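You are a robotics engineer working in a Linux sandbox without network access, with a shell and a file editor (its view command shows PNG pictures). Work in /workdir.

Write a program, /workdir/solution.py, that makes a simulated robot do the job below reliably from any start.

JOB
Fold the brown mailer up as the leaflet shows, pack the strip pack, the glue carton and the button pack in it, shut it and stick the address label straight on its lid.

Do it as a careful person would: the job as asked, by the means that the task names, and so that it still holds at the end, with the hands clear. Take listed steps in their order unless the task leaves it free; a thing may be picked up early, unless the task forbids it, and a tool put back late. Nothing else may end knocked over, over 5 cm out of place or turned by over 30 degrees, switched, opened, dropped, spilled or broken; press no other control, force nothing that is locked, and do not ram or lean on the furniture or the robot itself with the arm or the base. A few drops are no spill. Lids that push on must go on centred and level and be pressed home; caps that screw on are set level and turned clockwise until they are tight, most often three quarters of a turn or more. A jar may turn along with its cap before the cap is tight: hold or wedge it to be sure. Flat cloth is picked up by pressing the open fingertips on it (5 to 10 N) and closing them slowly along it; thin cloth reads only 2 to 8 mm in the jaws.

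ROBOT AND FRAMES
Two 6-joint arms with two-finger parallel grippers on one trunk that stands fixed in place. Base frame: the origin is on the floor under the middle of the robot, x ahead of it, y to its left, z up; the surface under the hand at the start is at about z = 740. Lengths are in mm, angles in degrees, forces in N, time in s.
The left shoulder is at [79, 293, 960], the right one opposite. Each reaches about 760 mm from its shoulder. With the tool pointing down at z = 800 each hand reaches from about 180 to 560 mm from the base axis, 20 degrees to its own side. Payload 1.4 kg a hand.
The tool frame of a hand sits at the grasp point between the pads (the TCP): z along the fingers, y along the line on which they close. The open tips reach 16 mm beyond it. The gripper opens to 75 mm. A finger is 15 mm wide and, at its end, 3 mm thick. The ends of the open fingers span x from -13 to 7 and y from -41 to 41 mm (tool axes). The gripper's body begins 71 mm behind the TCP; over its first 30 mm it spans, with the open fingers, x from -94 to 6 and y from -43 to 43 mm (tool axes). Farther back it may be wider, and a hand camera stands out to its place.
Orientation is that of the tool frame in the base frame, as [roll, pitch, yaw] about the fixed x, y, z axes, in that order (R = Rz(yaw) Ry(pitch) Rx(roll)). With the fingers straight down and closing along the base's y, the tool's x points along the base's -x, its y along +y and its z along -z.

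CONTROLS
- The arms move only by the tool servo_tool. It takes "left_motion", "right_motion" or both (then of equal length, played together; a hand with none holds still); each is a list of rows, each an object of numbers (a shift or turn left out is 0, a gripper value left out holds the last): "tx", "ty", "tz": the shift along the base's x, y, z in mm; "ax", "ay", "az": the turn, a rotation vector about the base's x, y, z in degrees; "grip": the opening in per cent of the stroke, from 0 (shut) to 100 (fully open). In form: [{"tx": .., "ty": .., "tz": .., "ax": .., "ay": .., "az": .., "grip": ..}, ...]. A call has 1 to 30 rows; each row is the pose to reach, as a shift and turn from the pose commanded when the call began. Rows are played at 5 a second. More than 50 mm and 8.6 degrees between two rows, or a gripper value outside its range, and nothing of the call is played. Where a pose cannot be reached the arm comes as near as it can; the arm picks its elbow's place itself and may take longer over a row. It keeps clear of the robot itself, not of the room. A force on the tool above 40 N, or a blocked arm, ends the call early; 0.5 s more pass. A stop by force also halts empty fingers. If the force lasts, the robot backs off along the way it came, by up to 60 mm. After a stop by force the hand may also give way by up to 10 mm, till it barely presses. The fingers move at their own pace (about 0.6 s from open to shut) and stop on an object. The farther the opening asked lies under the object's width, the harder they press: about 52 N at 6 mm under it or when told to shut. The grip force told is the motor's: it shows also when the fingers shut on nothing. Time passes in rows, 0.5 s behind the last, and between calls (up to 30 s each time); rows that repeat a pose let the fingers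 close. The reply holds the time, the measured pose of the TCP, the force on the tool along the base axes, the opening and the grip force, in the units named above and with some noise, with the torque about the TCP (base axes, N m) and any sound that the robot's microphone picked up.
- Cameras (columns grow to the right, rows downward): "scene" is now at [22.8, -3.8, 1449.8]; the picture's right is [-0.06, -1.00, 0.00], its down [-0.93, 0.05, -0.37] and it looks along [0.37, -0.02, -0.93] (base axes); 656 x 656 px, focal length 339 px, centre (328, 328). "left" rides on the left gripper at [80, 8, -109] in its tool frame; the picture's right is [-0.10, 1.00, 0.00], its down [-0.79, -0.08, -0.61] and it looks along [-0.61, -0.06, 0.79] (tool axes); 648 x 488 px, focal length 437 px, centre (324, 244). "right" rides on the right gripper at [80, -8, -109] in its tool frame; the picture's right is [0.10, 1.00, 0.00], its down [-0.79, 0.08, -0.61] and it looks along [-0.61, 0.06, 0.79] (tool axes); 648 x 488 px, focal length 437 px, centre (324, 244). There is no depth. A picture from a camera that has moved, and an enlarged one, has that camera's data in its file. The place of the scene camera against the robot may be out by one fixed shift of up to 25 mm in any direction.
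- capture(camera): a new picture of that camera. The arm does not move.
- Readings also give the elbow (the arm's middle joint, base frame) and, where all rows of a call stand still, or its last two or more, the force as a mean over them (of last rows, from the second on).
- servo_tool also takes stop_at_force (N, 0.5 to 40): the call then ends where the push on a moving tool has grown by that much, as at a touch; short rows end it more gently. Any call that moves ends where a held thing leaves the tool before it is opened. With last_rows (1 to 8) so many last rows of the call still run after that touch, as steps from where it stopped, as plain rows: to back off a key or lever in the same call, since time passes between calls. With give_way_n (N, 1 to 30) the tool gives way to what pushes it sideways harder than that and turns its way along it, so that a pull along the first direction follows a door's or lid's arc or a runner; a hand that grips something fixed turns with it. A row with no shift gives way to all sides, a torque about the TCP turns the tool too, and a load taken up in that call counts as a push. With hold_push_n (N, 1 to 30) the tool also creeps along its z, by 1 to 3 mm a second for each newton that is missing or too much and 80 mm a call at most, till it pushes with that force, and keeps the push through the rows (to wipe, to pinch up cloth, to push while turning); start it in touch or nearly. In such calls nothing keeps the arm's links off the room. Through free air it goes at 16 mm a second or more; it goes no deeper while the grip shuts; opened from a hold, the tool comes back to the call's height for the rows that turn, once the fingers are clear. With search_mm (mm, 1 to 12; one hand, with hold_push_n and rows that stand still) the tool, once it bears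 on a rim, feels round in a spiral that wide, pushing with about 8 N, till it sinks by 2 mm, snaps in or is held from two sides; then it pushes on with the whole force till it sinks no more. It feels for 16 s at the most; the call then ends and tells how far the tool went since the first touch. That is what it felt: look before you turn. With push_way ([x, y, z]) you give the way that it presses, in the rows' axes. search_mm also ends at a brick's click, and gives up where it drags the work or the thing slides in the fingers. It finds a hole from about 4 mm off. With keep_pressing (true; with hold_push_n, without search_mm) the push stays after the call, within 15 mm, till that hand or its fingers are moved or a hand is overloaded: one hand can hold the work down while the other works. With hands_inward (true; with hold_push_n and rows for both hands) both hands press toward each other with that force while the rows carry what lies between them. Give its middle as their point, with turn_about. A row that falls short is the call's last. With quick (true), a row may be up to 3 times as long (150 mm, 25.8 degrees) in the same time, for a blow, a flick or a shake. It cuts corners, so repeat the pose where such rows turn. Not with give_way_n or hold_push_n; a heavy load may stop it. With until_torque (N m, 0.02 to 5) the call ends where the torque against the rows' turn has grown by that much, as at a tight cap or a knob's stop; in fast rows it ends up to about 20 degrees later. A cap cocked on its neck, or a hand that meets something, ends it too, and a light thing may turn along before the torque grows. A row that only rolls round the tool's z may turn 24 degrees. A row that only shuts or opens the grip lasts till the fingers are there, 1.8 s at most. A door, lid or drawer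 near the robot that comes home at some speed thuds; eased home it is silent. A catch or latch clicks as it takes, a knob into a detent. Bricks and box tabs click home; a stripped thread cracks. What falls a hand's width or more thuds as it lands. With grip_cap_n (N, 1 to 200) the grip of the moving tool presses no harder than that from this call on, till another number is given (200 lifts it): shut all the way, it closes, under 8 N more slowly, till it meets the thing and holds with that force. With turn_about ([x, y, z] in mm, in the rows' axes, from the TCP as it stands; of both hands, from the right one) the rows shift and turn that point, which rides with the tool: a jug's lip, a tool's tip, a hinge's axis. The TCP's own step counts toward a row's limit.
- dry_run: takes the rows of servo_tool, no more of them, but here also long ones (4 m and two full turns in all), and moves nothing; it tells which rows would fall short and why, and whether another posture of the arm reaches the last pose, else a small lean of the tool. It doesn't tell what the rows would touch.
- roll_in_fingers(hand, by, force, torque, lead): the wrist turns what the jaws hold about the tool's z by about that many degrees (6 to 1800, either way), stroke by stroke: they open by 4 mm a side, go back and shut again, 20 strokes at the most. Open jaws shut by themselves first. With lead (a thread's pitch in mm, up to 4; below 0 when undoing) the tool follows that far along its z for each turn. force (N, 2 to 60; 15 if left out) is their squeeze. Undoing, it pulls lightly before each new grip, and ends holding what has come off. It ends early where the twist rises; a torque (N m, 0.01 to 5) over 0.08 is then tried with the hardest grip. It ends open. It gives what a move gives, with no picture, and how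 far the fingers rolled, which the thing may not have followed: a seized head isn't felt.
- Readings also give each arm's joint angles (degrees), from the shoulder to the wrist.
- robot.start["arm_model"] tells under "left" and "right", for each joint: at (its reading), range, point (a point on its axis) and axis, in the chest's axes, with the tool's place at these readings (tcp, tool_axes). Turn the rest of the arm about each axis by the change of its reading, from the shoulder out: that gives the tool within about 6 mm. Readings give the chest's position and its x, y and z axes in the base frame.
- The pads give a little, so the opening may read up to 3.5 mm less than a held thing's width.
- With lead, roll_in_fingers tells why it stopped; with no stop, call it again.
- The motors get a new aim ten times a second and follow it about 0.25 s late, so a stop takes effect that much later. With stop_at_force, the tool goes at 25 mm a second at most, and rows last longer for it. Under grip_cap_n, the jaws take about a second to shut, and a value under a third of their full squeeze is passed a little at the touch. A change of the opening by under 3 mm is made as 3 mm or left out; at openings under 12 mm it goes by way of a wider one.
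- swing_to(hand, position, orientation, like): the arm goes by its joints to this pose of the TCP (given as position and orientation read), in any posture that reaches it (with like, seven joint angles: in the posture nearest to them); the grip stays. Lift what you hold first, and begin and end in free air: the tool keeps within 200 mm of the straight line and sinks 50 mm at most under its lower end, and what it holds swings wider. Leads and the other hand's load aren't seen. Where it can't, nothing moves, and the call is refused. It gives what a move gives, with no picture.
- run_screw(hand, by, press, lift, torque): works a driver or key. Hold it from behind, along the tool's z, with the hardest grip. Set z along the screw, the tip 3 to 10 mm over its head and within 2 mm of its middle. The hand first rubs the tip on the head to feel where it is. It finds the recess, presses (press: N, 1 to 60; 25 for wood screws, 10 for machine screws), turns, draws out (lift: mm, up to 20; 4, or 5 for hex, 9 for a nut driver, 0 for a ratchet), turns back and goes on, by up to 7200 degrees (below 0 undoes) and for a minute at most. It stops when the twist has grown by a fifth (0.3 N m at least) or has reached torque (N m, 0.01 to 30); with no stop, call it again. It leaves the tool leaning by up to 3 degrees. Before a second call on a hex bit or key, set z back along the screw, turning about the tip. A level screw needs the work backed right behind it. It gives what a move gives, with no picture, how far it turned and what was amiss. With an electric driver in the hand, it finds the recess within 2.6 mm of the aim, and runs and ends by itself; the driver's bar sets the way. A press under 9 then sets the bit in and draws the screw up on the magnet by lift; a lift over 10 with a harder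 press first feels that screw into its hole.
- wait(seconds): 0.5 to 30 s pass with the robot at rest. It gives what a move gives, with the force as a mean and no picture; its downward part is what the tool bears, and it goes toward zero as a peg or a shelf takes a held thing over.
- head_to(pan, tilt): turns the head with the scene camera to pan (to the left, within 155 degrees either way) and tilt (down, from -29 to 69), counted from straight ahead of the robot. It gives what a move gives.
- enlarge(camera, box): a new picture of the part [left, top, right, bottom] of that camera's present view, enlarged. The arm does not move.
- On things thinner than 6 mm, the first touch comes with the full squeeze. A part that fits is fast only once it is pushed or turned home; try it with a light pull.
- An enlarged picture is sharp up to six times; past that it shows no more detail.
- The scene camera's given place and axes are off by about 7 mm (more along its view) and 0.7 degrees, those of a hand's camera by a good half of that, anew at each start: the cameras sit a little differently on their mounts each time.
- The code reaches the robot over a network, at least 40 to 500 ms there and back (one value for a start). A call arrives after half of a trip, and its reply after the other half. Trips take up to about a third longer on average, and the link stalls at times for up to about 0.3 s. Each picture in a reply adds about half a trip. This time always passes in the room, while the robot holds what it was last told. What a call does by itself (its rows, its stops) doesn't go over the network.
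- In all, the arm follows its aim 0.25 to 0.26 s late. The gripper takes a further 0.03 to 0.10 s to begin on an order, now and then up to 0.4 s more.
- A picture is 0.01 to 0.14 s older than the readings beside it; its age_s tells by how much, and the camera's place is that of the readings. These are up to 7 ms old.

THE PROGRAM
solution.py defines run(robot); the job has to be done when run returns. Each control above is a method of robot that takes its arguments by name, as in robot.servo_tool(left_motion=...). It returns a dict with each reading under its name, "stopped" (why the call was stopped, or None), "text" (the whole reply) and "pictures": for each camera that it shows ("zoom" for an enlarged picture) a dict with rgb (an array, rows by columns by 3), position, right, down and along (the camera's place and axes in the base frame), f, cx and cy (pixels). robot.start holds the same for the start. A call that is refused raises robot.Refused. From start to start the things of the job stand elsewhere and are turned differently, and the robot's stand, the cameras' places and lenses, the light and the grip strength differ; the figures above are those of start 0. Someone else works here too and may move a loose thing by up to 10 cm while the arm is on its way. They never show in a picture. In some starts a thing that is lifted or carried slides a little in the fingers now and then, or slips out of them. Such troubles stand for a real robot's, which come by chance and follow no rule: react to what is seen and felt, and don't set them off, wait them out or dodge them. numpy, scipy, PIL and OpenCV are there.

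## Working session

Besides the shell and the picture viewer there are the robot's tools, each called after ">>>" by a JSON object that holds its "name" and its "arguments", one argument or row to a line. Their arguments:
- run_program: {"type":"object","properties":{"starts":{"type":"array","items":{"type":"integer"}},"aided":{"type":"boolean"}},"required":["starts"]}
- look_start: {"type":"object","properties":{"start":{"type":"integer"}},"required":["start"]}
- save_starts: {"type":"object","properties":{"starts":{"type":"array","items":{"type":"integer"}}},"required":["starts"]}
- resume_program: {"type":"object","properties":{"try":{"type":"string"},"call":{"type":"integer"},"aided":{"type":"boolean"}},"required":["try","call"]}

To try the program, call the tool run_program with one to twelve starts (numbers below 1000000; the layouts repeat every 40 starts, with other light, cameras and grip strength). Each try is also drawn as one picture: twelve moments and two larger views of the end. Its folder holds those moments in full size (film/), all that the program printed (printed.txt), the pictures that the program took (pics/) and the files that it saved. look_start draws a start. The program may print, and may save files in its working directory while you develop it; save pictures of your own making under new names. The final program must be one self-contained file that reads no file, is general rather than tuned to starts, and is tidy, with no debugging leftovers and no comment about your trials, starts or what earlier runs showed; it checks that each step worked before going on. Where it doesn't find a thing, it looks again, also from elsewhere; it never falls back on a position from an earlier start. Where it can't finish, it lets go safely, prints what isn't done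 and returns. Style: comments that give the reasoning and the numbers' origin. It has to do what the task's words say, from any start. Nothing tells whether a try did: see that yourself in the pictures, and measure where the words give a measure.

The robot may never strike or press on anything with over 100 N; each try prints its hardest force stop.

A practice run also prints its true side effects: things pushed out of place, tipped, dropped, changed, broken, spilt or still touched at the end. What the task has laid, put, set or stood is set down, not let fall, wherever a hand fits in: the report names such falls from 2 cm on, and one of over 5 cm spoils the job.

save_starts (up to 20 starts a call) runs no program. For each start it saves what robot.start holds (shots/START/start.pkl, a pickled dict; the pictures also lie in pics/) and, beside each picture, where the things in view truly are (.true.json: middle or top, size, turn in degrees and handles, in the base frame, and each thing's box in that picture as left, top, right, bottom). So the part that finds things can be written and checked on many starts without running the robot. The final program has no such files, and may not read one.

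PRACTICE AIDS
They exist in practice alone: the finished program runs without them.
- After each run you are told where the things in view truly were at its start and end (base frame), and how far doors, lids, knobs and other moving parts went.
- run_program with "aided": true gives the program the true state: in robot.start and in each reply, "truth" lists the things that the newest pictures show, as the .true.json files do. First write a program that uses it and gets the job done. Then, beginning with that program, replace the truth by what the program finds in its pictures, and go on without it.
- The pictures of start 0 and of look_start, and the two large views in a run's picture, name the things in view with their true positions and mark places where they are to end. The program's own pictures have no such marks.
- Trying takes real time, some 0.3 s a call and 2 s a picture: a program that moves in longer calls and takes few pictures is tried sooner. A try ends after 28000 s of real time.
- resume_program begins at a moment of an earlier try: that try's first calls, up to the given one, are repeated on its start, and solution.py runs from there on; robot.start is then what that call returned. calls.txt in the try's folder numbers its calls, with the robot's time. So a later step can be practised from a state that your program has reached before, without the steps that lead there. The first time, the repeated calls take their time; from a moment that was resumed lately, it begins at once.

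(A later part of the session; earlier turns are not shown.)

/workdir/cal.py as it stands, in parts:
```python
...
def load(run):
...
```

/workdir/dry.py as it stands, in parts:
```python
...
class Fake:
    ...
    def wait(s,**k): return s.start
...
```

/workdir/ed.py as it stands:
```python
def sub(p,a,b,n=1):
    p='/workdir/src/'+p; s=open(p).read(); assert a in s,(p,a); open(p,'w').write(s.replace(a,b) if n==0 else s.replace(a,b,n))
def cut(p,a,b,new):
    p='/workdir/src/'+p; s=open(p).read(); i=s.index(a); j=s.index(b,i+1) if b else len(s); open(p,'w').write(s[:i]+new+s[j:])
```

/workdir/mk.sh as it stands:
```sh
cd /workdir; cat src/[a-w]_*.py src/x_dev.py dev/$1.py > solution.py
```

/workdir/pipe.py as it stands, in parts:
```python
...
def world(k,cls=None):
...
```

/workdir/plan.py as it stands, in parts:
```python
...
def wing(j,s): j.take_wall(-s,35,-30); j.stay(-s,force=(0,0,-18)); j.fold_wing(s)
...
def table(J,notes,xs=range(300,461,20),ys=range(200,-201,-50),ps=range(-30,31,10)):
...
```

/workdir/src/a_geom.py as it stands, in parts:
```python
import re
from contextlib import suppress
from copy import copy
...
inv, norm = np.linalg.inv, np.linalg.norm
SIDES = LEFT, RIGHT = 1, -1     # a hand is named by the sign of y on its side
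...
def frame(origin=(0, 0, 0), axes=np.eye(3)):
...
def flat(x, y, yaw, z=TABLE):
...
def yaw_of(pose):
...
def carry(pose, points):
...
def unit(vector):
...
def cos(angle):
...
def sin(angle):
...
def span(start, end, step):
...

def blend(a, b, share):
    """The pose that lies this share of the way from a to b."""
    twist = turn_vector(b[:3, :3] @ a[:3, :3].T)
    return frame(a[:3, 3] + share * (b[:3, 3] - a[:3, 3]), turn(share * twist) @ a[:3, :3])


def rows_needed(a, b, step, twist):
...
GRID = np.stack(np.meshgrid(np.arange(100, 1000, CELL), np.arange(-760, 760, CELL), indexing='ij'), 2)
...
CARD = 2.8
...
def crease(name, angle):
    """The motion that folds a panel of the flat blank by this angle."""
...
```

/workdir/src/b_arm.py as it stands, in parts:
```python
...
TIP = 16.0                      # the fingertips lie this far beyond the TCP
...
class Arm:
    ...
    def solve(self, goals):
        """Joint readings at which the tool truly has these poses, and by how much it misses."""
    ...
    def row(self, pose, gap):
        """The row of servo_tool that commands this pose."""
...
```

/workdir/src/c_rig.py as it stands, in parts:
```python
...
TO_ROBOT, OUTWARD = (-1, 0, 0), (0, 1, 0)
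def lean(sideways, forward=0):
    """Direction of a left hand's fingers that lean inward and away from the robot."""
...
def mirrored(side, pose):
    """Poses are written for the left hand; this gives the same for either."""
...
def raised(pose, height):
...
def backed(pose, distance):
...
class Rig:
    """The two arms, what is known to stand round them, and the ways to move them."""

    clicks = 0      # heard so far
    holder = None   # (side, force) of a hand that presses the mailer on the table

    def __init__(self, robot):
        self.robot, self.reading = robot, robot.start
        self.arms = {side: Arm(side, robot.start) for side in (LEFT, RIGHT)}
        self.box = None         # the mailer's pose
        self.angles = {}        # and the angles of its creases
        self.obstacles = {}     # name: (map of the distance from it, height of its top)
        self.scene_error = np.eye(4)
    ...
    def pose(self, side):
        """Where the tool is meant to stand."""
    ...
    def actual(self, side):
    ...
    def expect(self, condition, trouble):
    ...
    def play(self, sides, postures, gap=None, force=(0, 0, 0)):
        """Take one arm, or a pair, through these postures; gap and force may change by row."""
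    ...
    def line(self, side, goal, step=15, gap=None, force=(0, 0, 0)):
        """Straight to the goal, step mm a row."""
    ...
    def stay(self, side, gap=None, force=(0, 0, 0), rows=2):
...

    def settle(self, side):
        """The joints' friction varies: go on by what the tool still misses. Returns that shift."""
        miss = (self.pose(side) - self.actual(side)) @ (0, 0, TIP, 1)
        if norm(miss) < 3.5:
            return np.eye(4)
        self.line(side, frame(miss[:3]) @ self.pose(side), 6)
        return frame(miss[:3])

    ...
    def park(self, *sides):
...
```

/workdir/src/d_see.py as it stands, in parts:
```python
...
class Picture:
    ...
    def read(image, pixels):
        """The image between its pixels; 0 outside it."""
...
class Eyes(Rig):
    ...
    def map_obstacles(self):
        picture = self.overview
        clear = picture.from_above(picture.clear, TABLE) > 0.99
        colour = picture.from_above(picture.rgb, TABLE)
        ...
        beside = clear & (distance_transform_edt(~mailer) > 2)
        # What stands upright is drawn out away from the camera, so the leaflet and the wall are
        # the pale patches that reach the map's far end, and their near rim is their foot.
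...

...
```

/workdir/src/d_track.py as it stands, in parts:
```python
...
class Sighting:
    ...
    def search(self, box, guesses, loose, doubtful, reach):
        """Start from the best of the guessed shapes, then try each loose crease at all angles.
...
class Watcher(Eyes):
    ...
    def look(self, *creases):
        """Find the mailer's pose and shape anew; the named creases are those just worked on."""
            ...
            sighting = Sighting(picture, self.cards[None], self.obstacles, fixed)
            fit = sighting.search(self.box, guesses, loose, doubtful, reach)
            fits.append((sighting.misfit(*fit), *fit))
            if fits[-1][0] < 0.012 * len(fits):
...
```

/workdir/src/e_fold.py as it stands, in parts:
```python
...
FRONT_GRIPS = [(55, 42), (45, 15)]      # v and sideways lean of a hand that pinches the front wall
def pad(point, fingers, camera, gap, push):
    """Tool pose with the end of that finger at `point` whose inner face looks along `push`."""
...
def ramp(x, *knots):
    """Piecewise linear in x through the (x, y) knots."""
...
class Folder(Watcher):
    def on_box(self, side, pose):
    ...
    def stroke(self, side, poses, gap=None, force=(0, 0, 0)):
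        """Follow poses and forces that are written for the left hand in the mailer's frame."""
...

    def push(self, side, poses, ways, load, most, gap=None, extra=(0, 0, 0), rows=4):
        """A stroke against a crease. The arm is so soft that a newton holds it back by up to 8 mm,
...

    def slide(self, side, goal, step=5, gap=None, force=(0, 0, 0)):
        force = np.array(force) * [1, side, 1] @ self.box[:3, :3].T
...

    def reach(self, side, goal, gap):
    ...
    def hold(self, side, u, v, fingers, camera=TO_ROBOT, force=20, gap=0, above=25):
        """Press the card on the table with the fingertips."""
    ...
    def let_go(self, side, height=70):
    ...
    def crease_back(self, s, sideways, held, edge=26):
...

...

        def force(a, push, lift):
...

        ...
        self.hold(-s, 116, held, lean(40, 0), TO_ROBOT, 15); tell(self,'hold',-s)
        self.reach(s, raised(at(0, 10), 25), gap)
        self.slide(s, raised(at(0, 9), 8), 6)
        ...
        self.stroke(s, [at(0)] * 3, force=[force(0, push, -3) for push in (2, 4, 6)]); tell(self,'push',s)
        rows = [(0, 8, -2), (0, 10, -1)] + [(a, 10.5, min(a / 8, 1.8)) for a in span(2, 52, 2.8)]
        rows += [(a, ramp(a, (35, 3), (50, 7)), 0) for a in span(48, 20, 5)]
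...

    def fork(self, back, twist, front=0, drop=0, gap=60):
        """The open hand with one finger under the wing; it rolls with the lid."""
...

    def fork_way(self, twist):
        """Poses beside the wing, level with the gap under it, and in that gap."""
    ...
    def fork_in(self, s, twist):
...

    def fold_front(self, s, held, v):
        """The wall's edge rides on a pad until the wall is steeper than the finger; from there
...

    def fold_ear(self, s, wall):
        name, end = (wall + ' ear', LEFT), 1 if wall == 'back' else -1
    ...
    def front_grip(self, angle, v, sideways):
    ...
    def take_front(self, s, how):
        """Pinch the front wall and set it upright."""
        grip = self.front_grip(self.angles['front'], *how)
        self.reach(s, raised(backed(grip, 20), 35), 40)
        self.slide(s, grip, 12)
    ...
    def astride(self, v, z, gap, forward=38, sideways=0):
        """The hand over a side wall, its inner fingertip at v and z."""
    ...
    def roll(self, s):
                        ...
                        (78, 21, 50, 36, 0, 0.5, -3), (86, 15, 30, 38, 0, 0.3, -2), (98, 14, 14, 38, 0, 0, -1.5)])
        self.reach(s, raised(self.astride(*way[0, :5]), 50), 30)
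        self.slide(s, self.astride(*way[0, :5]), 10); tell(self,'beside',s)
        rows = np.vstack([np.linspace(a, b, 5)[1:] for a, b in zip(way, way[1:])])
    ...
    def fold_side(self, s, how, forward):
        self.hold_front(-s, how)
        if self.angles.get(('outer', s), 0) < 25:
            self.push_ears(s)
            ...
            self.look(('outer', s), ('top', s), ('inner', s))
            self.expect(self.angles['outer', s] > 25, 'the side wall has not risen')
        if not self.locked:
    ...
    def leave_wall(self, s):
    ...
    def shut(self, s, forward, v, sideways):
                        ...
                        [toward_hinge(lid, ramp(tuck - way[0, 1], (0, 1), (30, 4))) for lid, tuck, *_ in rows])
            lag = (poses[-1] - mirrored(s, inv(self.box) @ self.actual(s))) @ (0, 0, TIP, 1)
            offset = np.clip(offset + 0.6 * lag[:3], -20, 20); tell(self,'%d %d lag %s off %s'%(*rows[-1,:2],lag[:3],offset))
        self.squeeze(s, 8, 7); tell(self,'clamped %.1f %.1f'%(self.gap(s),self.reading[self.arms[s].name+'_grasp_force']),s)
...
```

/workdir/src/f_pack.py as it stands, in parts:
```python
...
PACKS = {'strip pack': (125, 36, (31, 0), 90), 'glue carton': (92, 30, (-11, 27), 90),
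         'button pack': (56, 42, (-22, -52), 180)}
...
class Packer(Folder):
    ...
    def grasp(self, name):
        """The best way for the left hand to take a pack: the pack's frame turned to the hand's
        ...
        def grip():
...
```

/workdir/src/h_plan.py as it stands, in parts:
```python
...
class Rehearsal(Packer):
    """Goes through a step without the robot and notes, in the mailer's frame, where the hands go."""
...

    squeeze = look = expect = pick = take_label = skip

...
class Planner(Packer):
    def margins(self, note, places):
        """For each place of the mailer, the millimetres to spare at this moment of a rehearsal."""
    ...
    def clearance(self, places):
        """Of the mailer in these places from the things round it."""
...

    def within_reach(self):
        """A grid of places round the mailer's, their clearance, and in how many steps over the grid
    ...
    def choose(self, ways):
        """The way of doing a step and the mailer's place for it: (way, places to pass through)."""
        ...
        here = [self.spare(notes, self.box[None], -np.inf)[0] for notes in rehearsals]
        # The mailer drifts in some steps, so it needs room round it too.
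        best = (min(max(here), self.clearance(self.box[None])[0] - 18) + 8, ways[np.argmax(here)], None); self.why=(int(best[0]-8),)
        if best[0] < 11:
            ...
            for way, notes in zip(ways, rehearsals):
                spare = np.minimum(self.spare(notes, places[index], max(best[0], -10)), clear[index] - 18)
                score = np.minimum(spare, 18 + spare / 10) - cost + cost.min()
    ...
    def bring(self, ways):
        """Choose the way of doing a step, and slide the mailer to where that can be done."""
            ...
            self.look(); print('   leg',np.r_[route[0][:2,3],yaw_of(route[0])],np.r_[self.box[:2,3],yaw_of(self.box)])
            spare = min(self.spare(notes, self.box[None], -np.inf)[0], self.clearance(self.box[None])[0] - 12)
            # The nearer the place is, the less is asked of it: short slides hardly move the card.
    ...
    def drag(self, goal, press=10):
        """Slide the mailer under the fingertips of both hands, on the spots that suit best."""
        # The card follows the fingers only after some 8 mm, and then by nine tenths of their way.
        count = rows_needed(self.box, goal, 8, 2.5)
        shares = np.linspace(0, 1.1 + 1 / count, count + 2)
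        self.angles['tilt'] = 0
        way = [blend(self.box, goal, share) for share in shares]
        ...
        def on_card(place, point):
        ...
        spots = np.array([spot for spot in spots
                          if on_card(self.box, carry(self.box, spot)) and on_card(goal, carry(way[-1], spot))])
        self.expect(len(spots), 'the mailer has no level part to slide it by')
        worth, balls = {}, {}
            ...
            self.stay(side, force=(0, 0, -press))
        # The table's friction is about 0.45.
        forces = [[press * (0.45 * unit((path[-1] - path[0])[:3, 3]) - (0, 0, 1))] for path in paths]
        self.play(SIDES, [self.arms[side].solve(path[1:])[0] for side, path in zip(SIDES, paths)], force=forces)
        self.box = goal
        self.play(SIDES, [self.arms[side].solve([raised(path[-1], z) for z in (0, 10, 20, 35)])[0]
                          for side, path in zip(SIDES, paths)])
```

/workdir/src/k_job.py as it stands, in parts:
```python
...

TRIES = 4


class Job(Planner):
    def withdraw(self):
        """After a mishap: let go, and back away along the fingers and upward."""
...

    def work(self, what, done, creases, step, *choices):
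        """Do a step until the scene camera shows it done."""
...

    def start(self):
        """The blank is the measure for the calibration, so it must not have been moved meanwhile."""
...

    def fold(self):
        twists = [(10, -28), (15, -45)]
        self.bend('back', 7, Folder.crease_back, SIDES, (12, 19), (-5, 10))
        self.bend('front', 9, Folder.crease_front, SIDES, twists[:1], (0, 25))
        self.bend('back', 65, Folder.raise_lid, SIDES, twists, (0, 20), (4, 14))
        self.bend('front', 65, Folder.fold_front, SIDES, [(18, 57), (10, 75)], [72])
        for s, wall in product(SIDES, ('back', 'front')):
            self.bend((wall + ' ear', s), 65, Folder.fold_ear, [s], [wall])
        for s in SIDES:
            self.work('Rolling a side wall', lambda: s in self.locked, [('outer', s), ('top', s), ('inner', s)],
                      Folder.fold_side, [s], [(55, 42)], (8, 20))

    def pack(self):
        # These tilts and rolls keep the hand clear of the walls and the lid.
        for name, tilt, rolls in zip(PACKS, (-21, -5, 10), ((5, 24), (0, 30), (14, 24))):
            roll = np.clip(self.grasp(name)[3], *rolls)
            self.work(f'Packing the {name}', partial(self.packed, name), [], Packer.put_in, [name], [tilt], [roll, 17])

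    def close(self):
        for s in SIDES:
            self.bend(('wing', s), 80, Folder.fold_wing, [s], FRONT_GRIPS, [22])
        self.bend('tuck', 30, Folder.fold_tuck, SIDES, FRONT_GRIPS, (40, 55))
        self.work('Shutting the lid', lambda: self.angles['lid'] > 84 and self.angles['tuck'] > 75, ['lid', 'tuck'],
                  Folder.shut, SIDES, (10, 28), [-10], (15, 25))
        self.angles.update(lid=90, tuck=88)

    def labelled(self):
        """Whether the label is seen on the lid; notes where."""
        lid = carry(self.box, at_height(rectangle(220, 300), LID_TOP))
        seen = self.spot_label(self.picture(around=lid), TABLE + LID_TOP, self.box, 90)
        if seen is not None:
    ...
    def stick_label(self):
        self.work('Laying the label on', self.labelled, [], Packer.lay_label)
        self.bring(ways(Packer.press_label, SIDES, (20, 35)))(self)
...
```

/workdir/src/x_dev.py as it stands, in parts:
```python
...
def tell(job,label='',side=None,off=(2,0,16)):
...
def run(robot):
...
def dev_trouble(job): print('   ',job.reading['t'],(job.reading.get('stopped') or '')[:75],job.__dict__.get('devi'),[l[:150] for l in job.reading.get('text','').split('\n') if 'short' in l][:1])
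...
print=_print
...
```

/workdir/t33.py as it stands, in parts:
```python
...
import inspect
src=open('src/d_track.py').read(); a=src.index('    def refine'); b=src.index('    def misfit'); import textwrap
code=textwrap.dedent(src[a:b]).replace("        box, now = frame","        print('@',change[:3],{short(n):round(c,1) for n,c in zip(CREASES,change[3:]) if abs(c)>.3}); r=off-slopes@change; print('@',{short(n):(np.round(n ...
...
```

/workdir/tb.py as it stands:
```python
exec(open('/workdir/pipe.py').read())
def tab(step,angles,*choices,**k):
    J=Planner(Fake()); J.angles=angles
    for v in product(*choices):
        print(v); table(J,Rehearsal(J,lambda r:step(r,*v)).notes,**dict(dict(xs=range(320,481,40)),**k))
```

View /workdir/v/m.png

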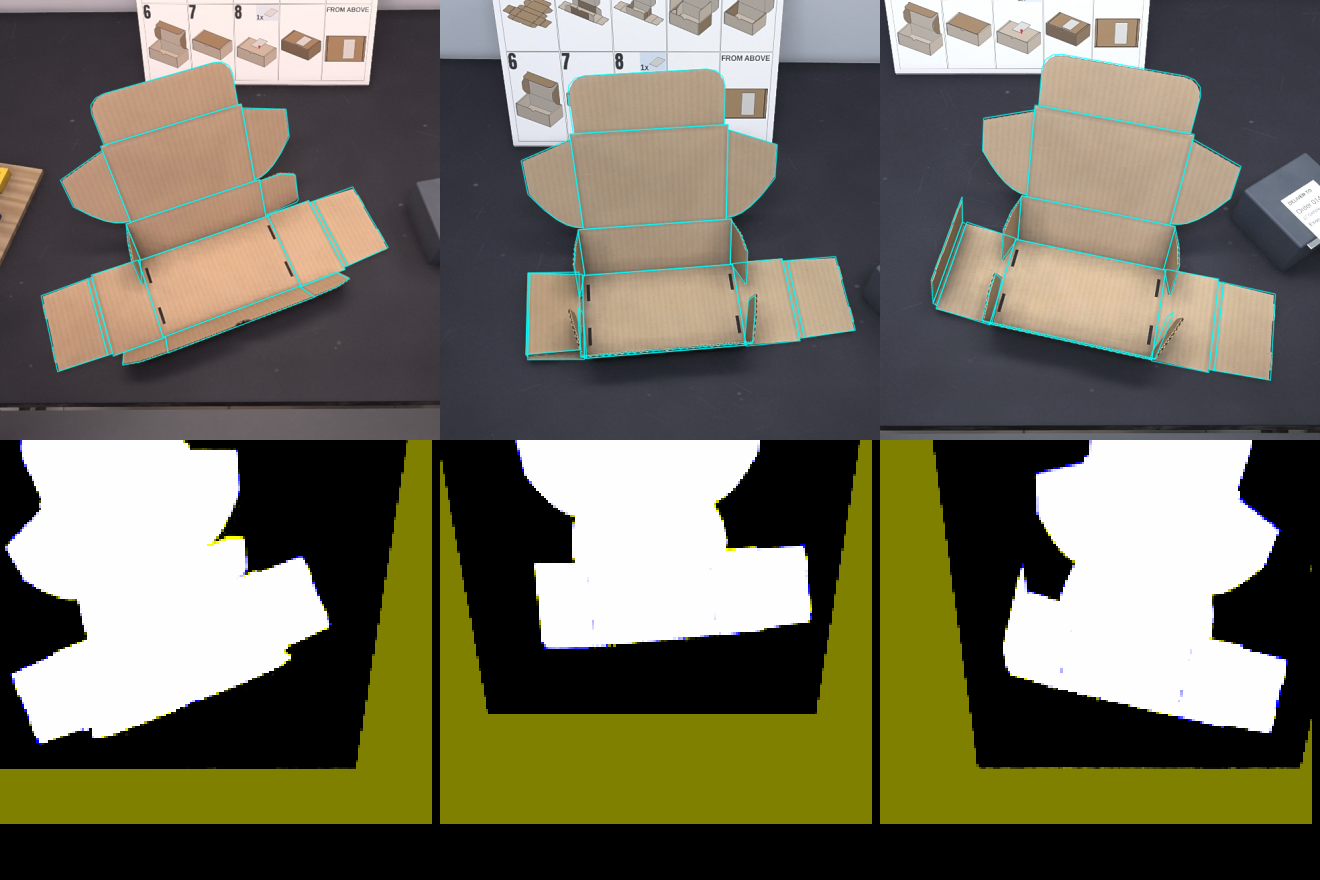

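```bash
cd /workdir
python3 - <<'E'
exec(open('/workdir/ed.py').read())
F='e_fold.py'
cut(F,"    def push(self","    def slide(self",'''    def lag(self, side):
        """By how much the fingertips are behind their aim, as written for the left hand."""
        return ((self.pose(side) - self.actual(side)) @ (0, 0, TIP, 1))[:3] @ self.box[:3, :3] * (1, side, 1)

    def push(self, side, poses, ways, loads, most, gap=None):
        """A stroke against a crease. The arm is so soft that a newton holds it back by up to 8 mm,
        so the expected loads along `ways` are corrected by the lag every few rows."""
        ways, loads = np.array(ways, float), np.full(len(ways), loads, float)
        for part in chunks(len(poses), 4):
            self.stroke(side, [poses[k] for k in part], np.broadcast_to(gap, len(ways))[part], loads[part, None] * ways[part])
            way = ways[part[-1]]
            give = self.arms[side].give(self.box[:3, :3] @ (way * (1, side, 1)))
            loads = np.clip(loads + 0.8 * self.lag(side) @ way / give, 0, most); tell(self,'load %.1f'%loads[part[-1]],side)

''')
sub('a_geom.py',"def blend(a, b, share):",'''def chunks(count, size):
    return np.array_split(np.arange(count), np.ceil(count / size))


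def blend(a, b, share):''')
cut(F,"        self.reach(s, raised(at(0, 10), 25), gap)","        rows = [(0, 8, -2)",'''        self.reach(s, raised(at(0, 8), 25), gap)
        self.slide(s, raised(at(0, 6), 8), 6)
        # A fingertip jams when it is pushed far over the table, and hops when it comes free. So it
        # is set down close to the edge, and kept down until it is there.
        self.line(s, self.settle(s) @ self.on_box(s, raised(at(0, 6), -1)), 4); tell(self,'down',s)
        for down in (3.5, 2.5, 1.5):
            self.stroke(s, [at(0)] * 6, force=[force(0, push, -down) for push in (3, 6, 8, 10, 10, 8)]); tell(self,'push',s)
            if self.lag(s)[0] < 1:
                break
''')
cut(F,"    def fork(self","    def fork_way",'''    def fork(self, back, how, front=0, drop=0, gap=60):
        """The open hand with one finger under the wing; it rolls with the lid. `how` gives the
        fingertip's u, and the fingers' twist toward the tuck flap with the lid low and upright."""
        slope = ramp(back + front, (13, 25), (50, 15), (90, 5), (125, 0), (153, -15))
        t = ramp(back + front, (20, how[1]), (90, how[2]))
        fingers = (sin(t) * cos(slope), -cos(t) * cos(slope), -sin(slope))
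        return (crease('front', -front) @ crease('back', back) @ crease('lid', self.angles.get('lid', 0))
                @ pad((how[0], 112, -drop), fingers, TO_ROBOT, gap, (0, 0, 1)))

''')
cut(F,"    def fork_way","    def fold_ear",'''    def fork_in(self, s, how):
        back = self.angles['back']
        under = self.fork(back, how, drop=min(138 * sin(back) - 4, 25))
        beside = frame(-70 * under[:3, 2] * (1, 1, 0)) @ under
        self.reach(s, raised(beside, 40), 60)
        self.slide(s, beside, 10)
        self.slide(s, under, 8); tell(self,'under',s)

    def crease_front(self, s, how, held):
        """The same for the front wall: it is held down while the blank is lifted by a wing."""
        back = self.angles['back']
        self.hold(-s, -88, held, lean(10, 3), (-0.3, 1, 0), 20, above=75); tell(self,'hold',-s)
        self.fork_in(s, how)
        arc = span(0, 72, 3)
        # The back crease gives by some 12 degrees under the load.
        self.stroke(s, [self.fork(back + min(a, 12), how, a) for a in arc], force=[(-sin(a), 0, cos(a)) for a in arc]); tell(self,'tip',s)
        self.stroke(s, [self.fork(back + max(a - 48, 0) / 2, how, a, max(0, 38 - a)) for a in span(72, 24, 4)]); tell(self,'down',s)
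        # The lid sinks on to the finger as the holder leaves.
        self.slide(s, backed(self.fork(back, how, 24, 14), 70), 12); tell(self,'out',s)
        self.let_go(-s, 110); tell(self,'free',s)
        self.angles.update(front=22, tilt=back)

    def lift_lid(self, s, how, held):
        """The floor is held down, and the lid is lifted by its wing to just past the upright."""
        self.hold(-s, -35, held, lean(10, 12), (-0.3, 1, 0), 20, above=75); tell(self,'hold',-s)
        self.fork_in(s, how)
        arc = span(self.angles['back'], 98, 4)
        self.stroke(s, [self.fork(a, how) for a in arc], force=[(-1.5 * sin(a), 0, 1.5 * cos(a)) for a in arc]); tell(self,'up',s)
        self.angles['back'] = 98

    def raise_lid(self, s, how, held):
        self.lift_lid(s, how, held)
        self.stroke(s, [self.fork(a, how, drop=ramp(a, (46, 14), (60, 0))) for a in span(92, 46, 6)])
        self.angles['back'] = 48
        self.slide(s, backed(self.fork(46, how, drop=14), 70), 12); tell(self,'out',s)
        self.let_go(-s)

    def overfold(self, s, grip, last, rest):
        """Card springs back by four tenths, and less after it has been held bent for a while. Past
        the upright the pinching hand needs no help, for its push keeps the box on the table."""
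        arc = span(98, last, 3)
        self.stroke(s, [grip(a) for a in arc], force=[(0, 0, -ramp(a, (98, 3), (last, 5))) for a in arc]); tell(self,'over',s)
        self.pause(20); tell(self,'held',s)
        self.stroke(s, [grip(a) for a in span(last, rest, 4)], force=(0, 0, -1)); tell(self,'back',s)

    def overfold_back(self, s, how, held):
        """At about 150 degrees the ears' roots meet the side panels."""
        self.lift_lid(s, how, held)
        gaps = [48, 36, 24, 12, 0, 0]
        self.stroke(s, [self.fork(98, how, gap=max(gap, CARD)) for gap in gaps], gaps); tell(self,'pinched %.1f'%self.gap(s),s)
        self.let_go(-s)
        self.expect(self.gap(s) > 1, 'the wing is not between the fingers')
        self.park(-s)
        self.overfold(s, partial(self.fork, how=how, gap=CARD), 154, 94)
        self.angles['back'] = 86
        self.stay(s, gap=50, rows=3)
        self.slide(s, backed(self.fork(88, how, drop=25, gap=50), 70), 12); tell(self,'out',s)

    def raise_front(self, s, held, v):
        """The wall's edge rides on a pad until the wall is steeper than the finger; from there
        the fingertip pushes on its face."""
        def at(a, out=0):
            forward = ramp(a, (50, 8), (110, 20))
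            down = max(a, 90 - forward)
            edge = carry(crease('front', a), (-139, v, 0))
            point = edge + min(17, edge[2] - 3) * np.array([cos(down), 0, -sin(down)]) - (out, 0, 0)
            return pad(point, lean(ramp(a, (30, 10), (110, 38)), forward), OUTWARD, gap(a), (1, 0, 0))

        def gap(a):
            return ramp(a, (30, 55), (60, 30))

        def way(a):
            """The force for one newton across the wall; friction cannot lift steeply."""
            aim = max(a + 5, 62)
            return np.array([sin(aim), -0.3 * sin(aim), cos(aim)]) / cos(aim - a)

        first = self.angles['front']
        self.hold(-s, *held, lean(26, 10), (0.1, 1, 0), 19, above=75); tell(self,'hold',-s)
        self.reach(s, raised(at(first, 14), 30), gap(first))
        self.slide(s, at(first, 14), 6)
        self.stroke(s, [at(first)] * 2, force=[1.2 * way(first), 2.4 * way(first)]); tell(self,'push',s)
        arc = np.r_[span(first, 112, 4), [112] * 2]
        # The crease springs for some 40 degrees; then it gives at 0.29 N m.
        loads = np.clip((arc - first) / 42, 0.5, 1) * ramp(arc, (60, 4), (80, 5.6))
        self.push(s, [at(a) for a in arc], [way(a) for a in arc], loads, 9, [gap(a) for a in arc])
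        self.stroke(s, [at(a) for a in span(106, 50, 6)]); tell(self,'back',s)
        self.angles['front'] = 58
        self.line(s, raised(self.pose(s), 45))
        self.let_go(-s); tell(self,'free')

    def overfold_front(self, s, how):
        """The lid is in the hand's way from about 130 degrees on."""
        self.take_front(s, how)
        self.overfold(s, lambda a: self.front_grip(a, *how), 130, 80)
        self.angles['front'] = 73
        self.leave_wall(s)

''')
sub(F,"raised(backed(grip, 20), 35), 40)","raised(backed(grip, 20), 35), 52)")
cut(F,"        self.reach(s, raised(self.astride(*way[0, :5]), 50), 30)","        self.slide(s, self.astride(*way[0, :5])",'''        if self.angles['top', s] + self.angles['inner', s] > 65:
            # Left bent by an earlier try, it needs the outer finger to set the outer wall up first.
            way = np.vstack([[(138, 102, 75, 22, 40, 0, 0), (116, 91, 75, 22, 40, 0, 0), (92, 94, 75, 22, 40, -1, 0),
                              (72, 98, 75, 22, 40, -2.5, 0), (54, 97, 75, 22, 40, -3, 0),
                              (48, 68, 66, 22, 16, -2.5, -1), (58, 52, 56, 24, 0, -1, -3)], way[7:]])
        self.reach(s, raised(self.astride(*way[0, :5]), 50), way[0, 2])
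''')
sub(F,"""            self.expect(self.angles['outer', s] > 25, 'the side wall has not risen')""","""            self.expect(self.angles['outer', s] > 22, 'the side wall has not risen')""")
sub(F,"        if self.angles.get(('outer', s), 0) < 25:","        if self.angles.get(('outer', s), 0) < 22:")
sub(F,"""            lag = (poses[-1] - mirrored(s, inv(self.box) @ self.actual(s))) @ (0, 0, TIP, 1)
            offset = np.clip(offset + 0.6 * lag[:3], -20, 20); tell(self,'%d %d lag %s off %s'%(*rows[-1,:2],lag[:3],offset))""",
"""            lag = self.lag(s) - offset
            offset = np.clip(offset + 0.6 * lag, -20, 20); tell(self,'%d %d lag %s off %s'%(*rows[-1,:2],lag,offset))""")
sub('c_rig.py',"    def settle(self, side):",'''    def pause(self, seconds):
        self.reading = self.robot.wait(seconds=seconds)

    def settle(self, side):''')
P='h_plan.py'
sub(P,"squeeze = look = expect","squeeze = pause = look = expect")
sub(P,"    def within_reach(self):",'''    def leeway(self, places, clearance):
        """The mailer drifts in some steps, so it needs room round it; and what is pressed on must
        lie on the table, with a fingertip's room before the flat front wall."""
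        front = (-154 if self.angles.get('front', 0) < 9 else -90, 0, 0, 1)
        return np.minimum(clearance - 18, (places @ front)[:, 0] - self.table_edge + 10)

    def within_reach(self):''')
sub(P,"""        # The mailer drifts in some steps, so it needs room round it too.
        best = (min(max(here), self.clearance(self.box[None])[0] - 18) + 8,""","""        best = (min(max(here), self.leeway(self.box[None], self.clearance(self.box[None]))[0]) + 8,""")
sub(P,"max(best[0], -10)), clear[index] - 18)","max(best[0], -10)), self.leeway(places[index], clear[index]))")
sub(P,"self.clearance(self.box[None])[0] - 12)","self.leeway(self.box[None], self.clearance(self.box[None]))[0] + 6)")
sub(P,"""        count = rows_needed(self.box, goal, 8, 2.5)
        shares = np.linspace(0, 1.1 + 1 / count, count + 2)
""","""        far = norm((goal - self.box)[:2, 3]) + 2.2 * abs(yaw_of(inv(self.box) @ goal))
        shares = span(0, 1.1 + 8 / (far + 2), 8 / (far + 2))
""")
sub(P,"if on_card(self.box, carry(self.box, spot)) and on_card(goal, carry(way[-1], spot))])","""if on_card(self.box, carry(self.box, spot)) and on_card(goal, carry(way[-1], spot))
                          and min(carry(place, spot)[0] for place in (self.box, goal)) > self.table_edge + 15])""")
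cut(P,"        # The table's friction is about 0.45.","        self.box = goal\n        self.play(SIDES, [self.arms[side].solve([raised",'''        # The table's friction is about 0.45. A hand that lags presses harder and would soon jam.
        postures = np.array([self.arms[side].solve(path[1:])[0] for side, path in zip(SIDES, paths)])
        headings, pulls = np.array([unit((path[-1] - path[0])[:3, 3]) for path in paths]), np.full(2, 0.45 * press)
        for part in chunks(len(way) - 1, 4):
            self.play(SIDES, postures[:, part], force=(pulls[:, None] * headings - (0, 0, press))[:, None])
            for k, (side, heading) in enumerate(zip(SIDES, headings)):
                lag = ((self.pose(side) - self.actual(side)) @ (0, 0, TIP, 1))[:3] @ heading
                pulls[k] = np.clip(pulls[k] + 0.8 * lag / self.arms[side].give(heading), 2, 0.8 * press); tell(self,'pull %.1f lag %.0f'%(pulls[k],lag))
''')
S='d_see.py'
sub(S,"""        # What stands upright is drawn out""","""        # Where the plate does not hide the table's near edge, the lighter floor shows before it.
        rows = [np.median(row[free]) if free.sum() > 10 else 0 for row, free in zip(colour[:60, 120:260, 2], beside[:60, 120:260])]
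        self.table_edge = GRID[np.flatnonzero(rows[:45] > 1.4 * np.median(rows[45:])).max(initial=0), 0, 0] + 8
        # What stands upright is drawn out""")
sub('c_rig.py',"    holder = None ","    table_edge = 0\n    holder = None ")
T='d_track.py'
sub(T,"""            fit = sighting.search(self.box, guesses, loose, doubtful, reach)
""","""            # A front wall that leans out looks much like a box that stands nearer.
            leaning = [{**guesses[0], 'front': 50}] * (bool(doubtful) and 'front' in loose)
            fit = sighting.search(self.box, guesses + leaning, loose, doubtful, reach)
""")
J='k_job.py'
cut(J,"    def work(self","    def start(self",'''    def work(self, *tasks):
        """Do the first of these tasks that the scene camera does not show done, until all are."""
        tried = []
        while task := next((task for task in tasks if not task.done()), None):
            self.expect(sum(way in task.ways for way in tried) < TRIES, f'{task.what} did not work')
            # The same way would fail in the same manner.
            options = [way for way in task.ways if way not in tried[-1:]] or task.ways
            tried.append(options[0])
            try:
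                tried[-1] = self.bring(options); print('==',self.reading['t'],task.what,tried[-1].args[0],self.why)
                tried[-1](self)
            except Failed as trouble:
                print(f'{task.what}: {trouble}'); dev_trouble(self)
                self.withdraw()
            self.park(*SIDES)
            self.look(*task.creases)

    def bend(self, name, least, step, *choices):
        return Task(f'Folding {name}', lambda: self.angles.get(name, 0) > least, [name], ways(step, *choices))

''')
sub(J,"TRIES = 4\n","TRIES = 5\nTask = namedtuple('Task', 'what done creases ways')\n")
sub('a_geom.py',"from contextlib import","from collections import namedtuple\nfrom contextlib import")
cut(J,"    def fold(self)","    def labelled",'''    def fold(self):
        fork = [(205, 10, -28)]
        self.work(self.bend('back', 6.5, Folder.crease_back, SIDES, (12, 19), (-5, 10)),
                  self.bend('front', 9, Folder.crease_front, SIDES, fork, (0, 25)),
                  self.bend('back', 33, Folder.raise_lid, SIDES, fork, (0, 20)))
        self.work(self.bend('back', 79, Folder.overfold_back, SIDES, [(186, 10, -24), (186, 10, -32)], (0, 20)))
        self.work(self.bend('front', 38, Folder.raise_front, SIDES, [(18, 57), (10, 75)], [72]),
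                  self.bend('front', 65, Folder.overfold_front, SIDES, [*FRONT_GRIPS, (60, 55)]))
        for s, wall in product(SIDES, ('back', 'front')):
            self.work(self.bend((wall + ' ear', s), 65, Folder.fold_ear, [s], [wall]))
        for s in SIDES:
            self.work(Task('Rolling a side wall', lambda: s in self.locked, [('outer', s), ('top', s), ('inner', s)],
                           ways(Folder.fold_side, [s], [(55, 42)], (8, 20))))

    def pack(self):
        # These tilts and rolls keep the hand clear of the walls and the lid.
        for name, tilt, rolls in zip(PACKS, (-21, -5, 10), ((5, 24), (0, 30), (14, 24))):
            roll = np.clip(self.grasp(name)[3], *rolls)
            self.work(Task(f'Packing the {name}', partial(self.packed, name), [],
                           ways(Packer.put_in, [name], [tilt], [roll, 17])))

    def close(self):
        for s in SIDES:
            self.work(self.bend(('wing', s), 80, Folder.fold_wing, [s], FRONT_GRIPS, [22]))
        self.work(self.bend('tuck', 30, Folder.fold_tuck, SIDES, FRONT_GRIPS, (40, 55)))
        self.work(Task('Shutting the lid', lambda: self.angles['lid'] > 84 and self.angles['tuck'] > 75, ['lid', 'tuck'],
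                       ways(Folder.shut, SIDES, (10, 28), [-10], (15, 25))))
        self.angles.update(lid=90, tuck=88)

''')
sub(J,"self.work('Laying the label on', self.labelled, [], Packer.lay_label)","self.work(Task('Laying the label on', self.labelled, [], ways(Packer.lay_label)))")
E
sh mk.sh f1; cat > t30.py <<'E'
exec(open('/workdir/tb.py').read())
tab(Folder.overfold_back,A(back=48,front=22),[1],[(186, 10, -24), (186, 10, -32)],(0,20),ps=range(-20,21,10))
tab(Folder.overfold_front,A(back=85,front=58),[1],[*FRONT_GRIPS,(60,55)],ps=range(-20,21,10))
tab(Folder.overfold_front,A(back=85,front=40),[1],[*FRONT_GRIPS,(60,55)],ps=range(-20,21,10))
tab(Folder.crease_front,A(back=10),[1],[(205,10,-28)],(0,25),ps=range(-20,21,10))
E
python3 t30.py
```

```text
(1, (186, 10, -24), 0)
 best 4 [ 360. -150.] -10.0 {'wrist': 4, 'arm': 11, 'commanded arm': 5}
480          |         |    .... |   ...   |  ..     
440          |         |    00.. |   ....  |  .      
400          |     .00.|    00...|   0...  |         
360          |     000.|    000..|         |         
320       .  |     .0..|         |         |         
(1, (186, 10, -24), 20)
 best 10 [360. -50.] -10.0 {'joints': 10, 'wrist': 13}
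480          |         |    ...  |   ...   |  .      
440          |         |    0... |   ...   |  .      
400          |     .1..|    10.. |   0...  |         
360          |     210.|    10.. |         |         
320          |     ....|         |         |         
(1, (186, 10, -32), 0)
 best -2 [480. -50.] 0.0 {'joints': 0, 'wrist': -2, 'arm': 7, 'commanded arm': -2}
480          |         |     ..  |  ....   |  ..     
440          |         |    .... |  .....  |   ..    
400          |      ...|    .....|    ...  |         
360          |      ...|     ....|         |         
320          |       ..|         |         |         
(1, (186, 10, -32), 20)
 best 8 [ 360. -100.] -10.0 {'wrist': 8, 'arm': 13, 'commanded arm': 10}
480          |         |     ..  |  ....   |  .      
440          |         |    0... |  0...   | . .     
400          |      1..|    10.. |    ...  |         
360          |     110.|     0.. |         |         
320          |    .....|         |         |         
(1, (55, 42))
 best -32 [ 440. -150.] 0.0 {'joints': -18, 'wrist': -37}
(1, (45, 15))
 best -27 [360. -50.] 0.0 {'joints': -25, 'plate': 2, 'wrist': -38, 'commanded plate': -5}
(1, (60, 55))
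 best -10 [ 360. -200.] 10.0 {'plate': -12, 'wrist': -27, 'commanded plate': -20}
(1, (55, 42))
 best -32 [ 440. -150.] 0.0 {'joints': -18, 'plate': 5, 'wrist': -37, 'commanded plate': -2}
(1, (45, 15))
 best -10 [ 320. -100.] 20.0 {'plate': -42, 'wrist': -41, 'commanded plate': -50}
(1, (60, 55))
 best -11 [320. 200.] 0.0 {'joints': -279, 'plate': -27, 'wrist': -11, 'commanded plate': -35}
(1, (205, 10, -28), 0)
 best 63 [480.   0.] 20.0 {}
480          |         |         |   0786  |  6999997
440          |         |         |  5699999|  6999987
400          |         |   56899.| 15689998| 56899986
360          |    322  |  0565555|  5688777| 55787766
320          |         |   ......|  1111100| .11110..
(1, (205, 10, -28), 25)
 best 81 [480. -50.] 20.0 {}
480          |         |         |   0786  |  7999999
440          |         |         |  5699999| 56999999
400          |         |   56899.| 15689999| 56899999
360          |    221  |  0555555|  5688877| 55798887
320          |         |   ..... |  2222110| .3332100
```

```bash
cd /workdir && python3 - <<'E'
exec(open('/workdir/ed.py').read())
F='e_fold.py'
cut(F,"    def overfold(self","    def raise_front",'''    def overfold_back(self, s, how, held):
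        """Card springs back by four tenths, and less after it has been held bent for a while. So the
        wing is pinched and laid over until, at 150 degrees, the ears' roots meet the side panels.
        Past the upright the hand needs no help: its push keeps the box on the table."""
        self.lift_lid(s, how, held)
        gaps = [48, 36, 24, 12, 0, 0]
        self.stroke(s, [self.fork(98, how, gap=max(gap, CARD)) for gap in gaps], gaps); tell(self,'pinched %.1f'%self.gap(s),s)
        self.let_go(-s)
        self.expect(self.gap(s) > 1, 'the wing is not between the fingers')
        self.park(-s)
        arc = span(98, 154, 3)
        self.stroke(s, [self.fork(a, how, gap=CARD) for a in arc], force=[(0, 0, -ramp(a, (98, 3), (150, 5))) for a in arc]); tell(self,'over',s)
        self.pause(20); tell(self,'held',s)
        self.stroke(s, [self.fork(a, how, gap=CARD) for a in span(150, 94, 4)], force=(0, 0, -1)); tell(self,'back',s)
        self.angles['back'] = 86
        self.stay(s, gap=50, rows=3)
        self.slide(s, backed(self.fork(88, how, drop=25, gap=50), 70), 12); tell(self,'out',s)

''')
cut(F,"    def overfold_front","    def fold_ear","")
sub(F,"def raise_front","def fold_front")
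sub(F,"np.r_[span(first, 112, 4), [112] * 2]","np.r_[span(first, 126, 4), [126] * 3]")
sub(F,"""        self.stroke(s, [at(a) for a in span(106, 50, 6)]); tell(self,'back',s)
        self.angles['front'] = 58""","""        self.pause(10); tell(self,'held',s)
        self.stroke(s, [at(a) for a in span(120, 62, 6)]); tell(self,'back',s)
        self.angles['front'] = 72""")
cut('k_job.py',"        self.work(self.bend('front', 38","        for s, wall in","""        self.work(self.bend('front', 62, Folder.fold_front, SIDES, [(18, 57), (18, 75)], [72]))
""")
E
sh mk.sh f1; cat > t30.py <<'E'
exec(open('/workdir/tb.py').read())
J=Planner(Fake()); J.angles=A(back=48,front=22); N=Rehearsal(J,lambda r:r.overfold_back(1,(186,10,-26),20)).notes
for P in (flat(400,0,0),flat(430,0,8)):
  for i,n in enumerate(N):
    m={k:int(v[0]) for k,v in J.margins(n,P[None]).items() if v[0]<14}
    if m: print(i,n[0],n[1][n[0]][0][:3,3].round(),n[2]['back'],m)
tab(Folder.fold_front,A(back=85,front=22),[1],[(18, 57), (18, 75),(10,75)],[72],ps=range(-20,21,10))
E
python3 t30.py
```

```text
14 -1 [-38. -21.  19.] 98 {'wrist': 12}
15 -1 [-38. -21.  61.] 98 {'wrist': 6}
16 -1 [-38. -21.  89.] 98 {'wrist': 5}
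14 -1 [-38. -21.  19.] 98 {'wrist': 3}
15 -1 [-38. -21.  61.] 98 {'wrist': -1}
16 -1 [-38. -21.  89.] 98 {'wrist': -3}
(1, (18, 57), 72)
 best 0 [ 440. -150.] -10.0 {'wrist': 2, 'arm': 6, 'commanded arm': 0}
480   .......| ........| ........| ....... |  ...... 
440   .......| ........|........ |.......  | ......  
400   .......| ........|........ |.......  |......   
360   .......| ....... |.......  |......   |         
(1, (18, 75), 72)
 best 14 [360.  50.] -20.0 {'commanded plate': 15, 'commanded arm': 14}
480   2222210| 2222100.| 22110...| 100.....|  ...... 
440   2222210| 2222210.|222210...|21100....| 00..... 
400   2222210| 2222210.|222210...|22100....|100..... 
360   2222210| 1111110.|0000000..|.........|         
(1, (10, 75), 72)
 best 11 [480. 200.] 0.0 {'arm': 16, 'commanded arm': 11}
480   2222222| 22222211|222221100| 22111000|  110000 
440   2222222| 22222211|222222100|22221100.| 211000. 
400   2222222| 22222210|22222210.|2222110..|221100.. 
360   2222221| 11111110|00000000.|.........|         
```

```bash
cd /workdir && python3 - <<'E'
exec(open('/workdir/ed.py').read())
F='e_fold.py'
sub(F,'''self.hold(-s, -35, held, lean(10, 12), (-0.3, 1, 0), 20, above=75)''','''self.hold(-s, -35, held[0], lean(10, held[1]), (-0.3, 1, 0), 20, above=75)''')
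sub('k_job.py',"Folder.raise_lid, SIDES, fork, (0, 20))","Folder.raise_lid, SIDES, fork, [(5, 12), (20, 12)])")
sub('k_job.py',"[(186, 10, -24), (186, 10, -32)], (0, 20))","[(186, 10, -24), (186, 10, -32)], [(24, 17)])")
sub('k_job.py',"[(18, 57), (18, 75)], [72]","[(18, 75), (10, 75)], [72]")
E
sh mk.sh f1; cat > t30.py <<'E'
exec(open('/workdir/tb.py').read())
tab(Folder.overfold_back,A(back=48,front=22),[1],[(186, 10, -24), (186, 10, -32)],[(24,17)],ps=range(-20,21,10))
import cProfile,pstats
J=world(26,Job); J.actual=J.pose; J.angles=A(back=85,front=70); J.park(1,-1)
cProfile.run("J.choose(ways(Folder.fold_ear,[-1],['back'])); J.choose(ways(Folder.fold_front, SIDES, [(18, 75), (10, 75)], [72])); J.drag(flat(430,0,0))",'/tmp/p'); pstats.Stats('/tmp/p').sort_stats('cumtime').print_stats(22)
E
OMP_NUM_THREADS=1 python3 t30.py | cut -c1-130 | grep -v '^$'
```

```text
(1, (186, 10, -24), (24, 17))
 best 23 [ 400. -100.] -10.0 {}
480          |         |    .221 |   221100| 01110000
440          |         |    23211|   321100|  0  ...0
400          |     .432|    43221|   00....|         
360          |     2432|    11000|         |         
(1, (186, 10, -32), (24, 17))
 best 20 [440.   0.] 0.0 {}
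480          |         |     02  |  .221100| 21110000
440          |         |    43211|  1321100| . 000000
400          |      33.|    33221|    00000|         
360          |     2332|     0000|         |         
320          |    .    |         |         |         
Fri Dec 25 22:01:08 2026    /tmp/p
         6689817 function calls (6689717 primitive calls) in 17.456 seconds
   Ordered by: cumulative time
   List reduced from 356 to 22 due to restriction <22>
   ncalls  tottime  percall  cumtime  percall filename:lineno(function)
        1    0.000    0.000   17.456   17.456 {built-in method builtins.exec}
        1    0.001    0.001   17.456   17.456 <string>:1(<module>)
        2    0.002    0.001   14.946    7.473 <string>:1984(choose)
       58    0.016    0.000   14.611    0.252 <string>:1939(spare)
      174    0.049    0.000   14.582    0.084 <string>:1916(margins)
      278    0.635    0.002    9.377    0.034 <string>:268(solve)
     2845    0.546    0.000    8.003    0.003 <string>:248(true)
     6427    2.796    0.000    6.597    0.001 <string>:232(nominal)
        1    0.002    0.002    2.508    2.508 <string>:2055(drag)
      194    1.769    0.009    1.993    0.010 <string>:385(between)
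      552    0.214    0.000    1.697    0.003 <string>:298(balls)
        2    0.014    0.007    1.670    0.835 <string>:1964(within_reach)
       36    0.527    0.015    1.617    0.045 <string>:1949(clearance)
      186    0.023    0.000    1.134    0.006 <string>:401(from_mailer)
     3989    0.481    0.000    1.127    0.000 <string>:31(turn_vector)
      654    0.653    0.001    1.090    0.002 <string>:96(on_map)
     3456    0.282    0.000    1.086    0.000 <string>:170(slab_distance)
    55734    0.757    0.000    0.757    0.000 {method 'reduce' of 'numpy.ufunc' objects}
```

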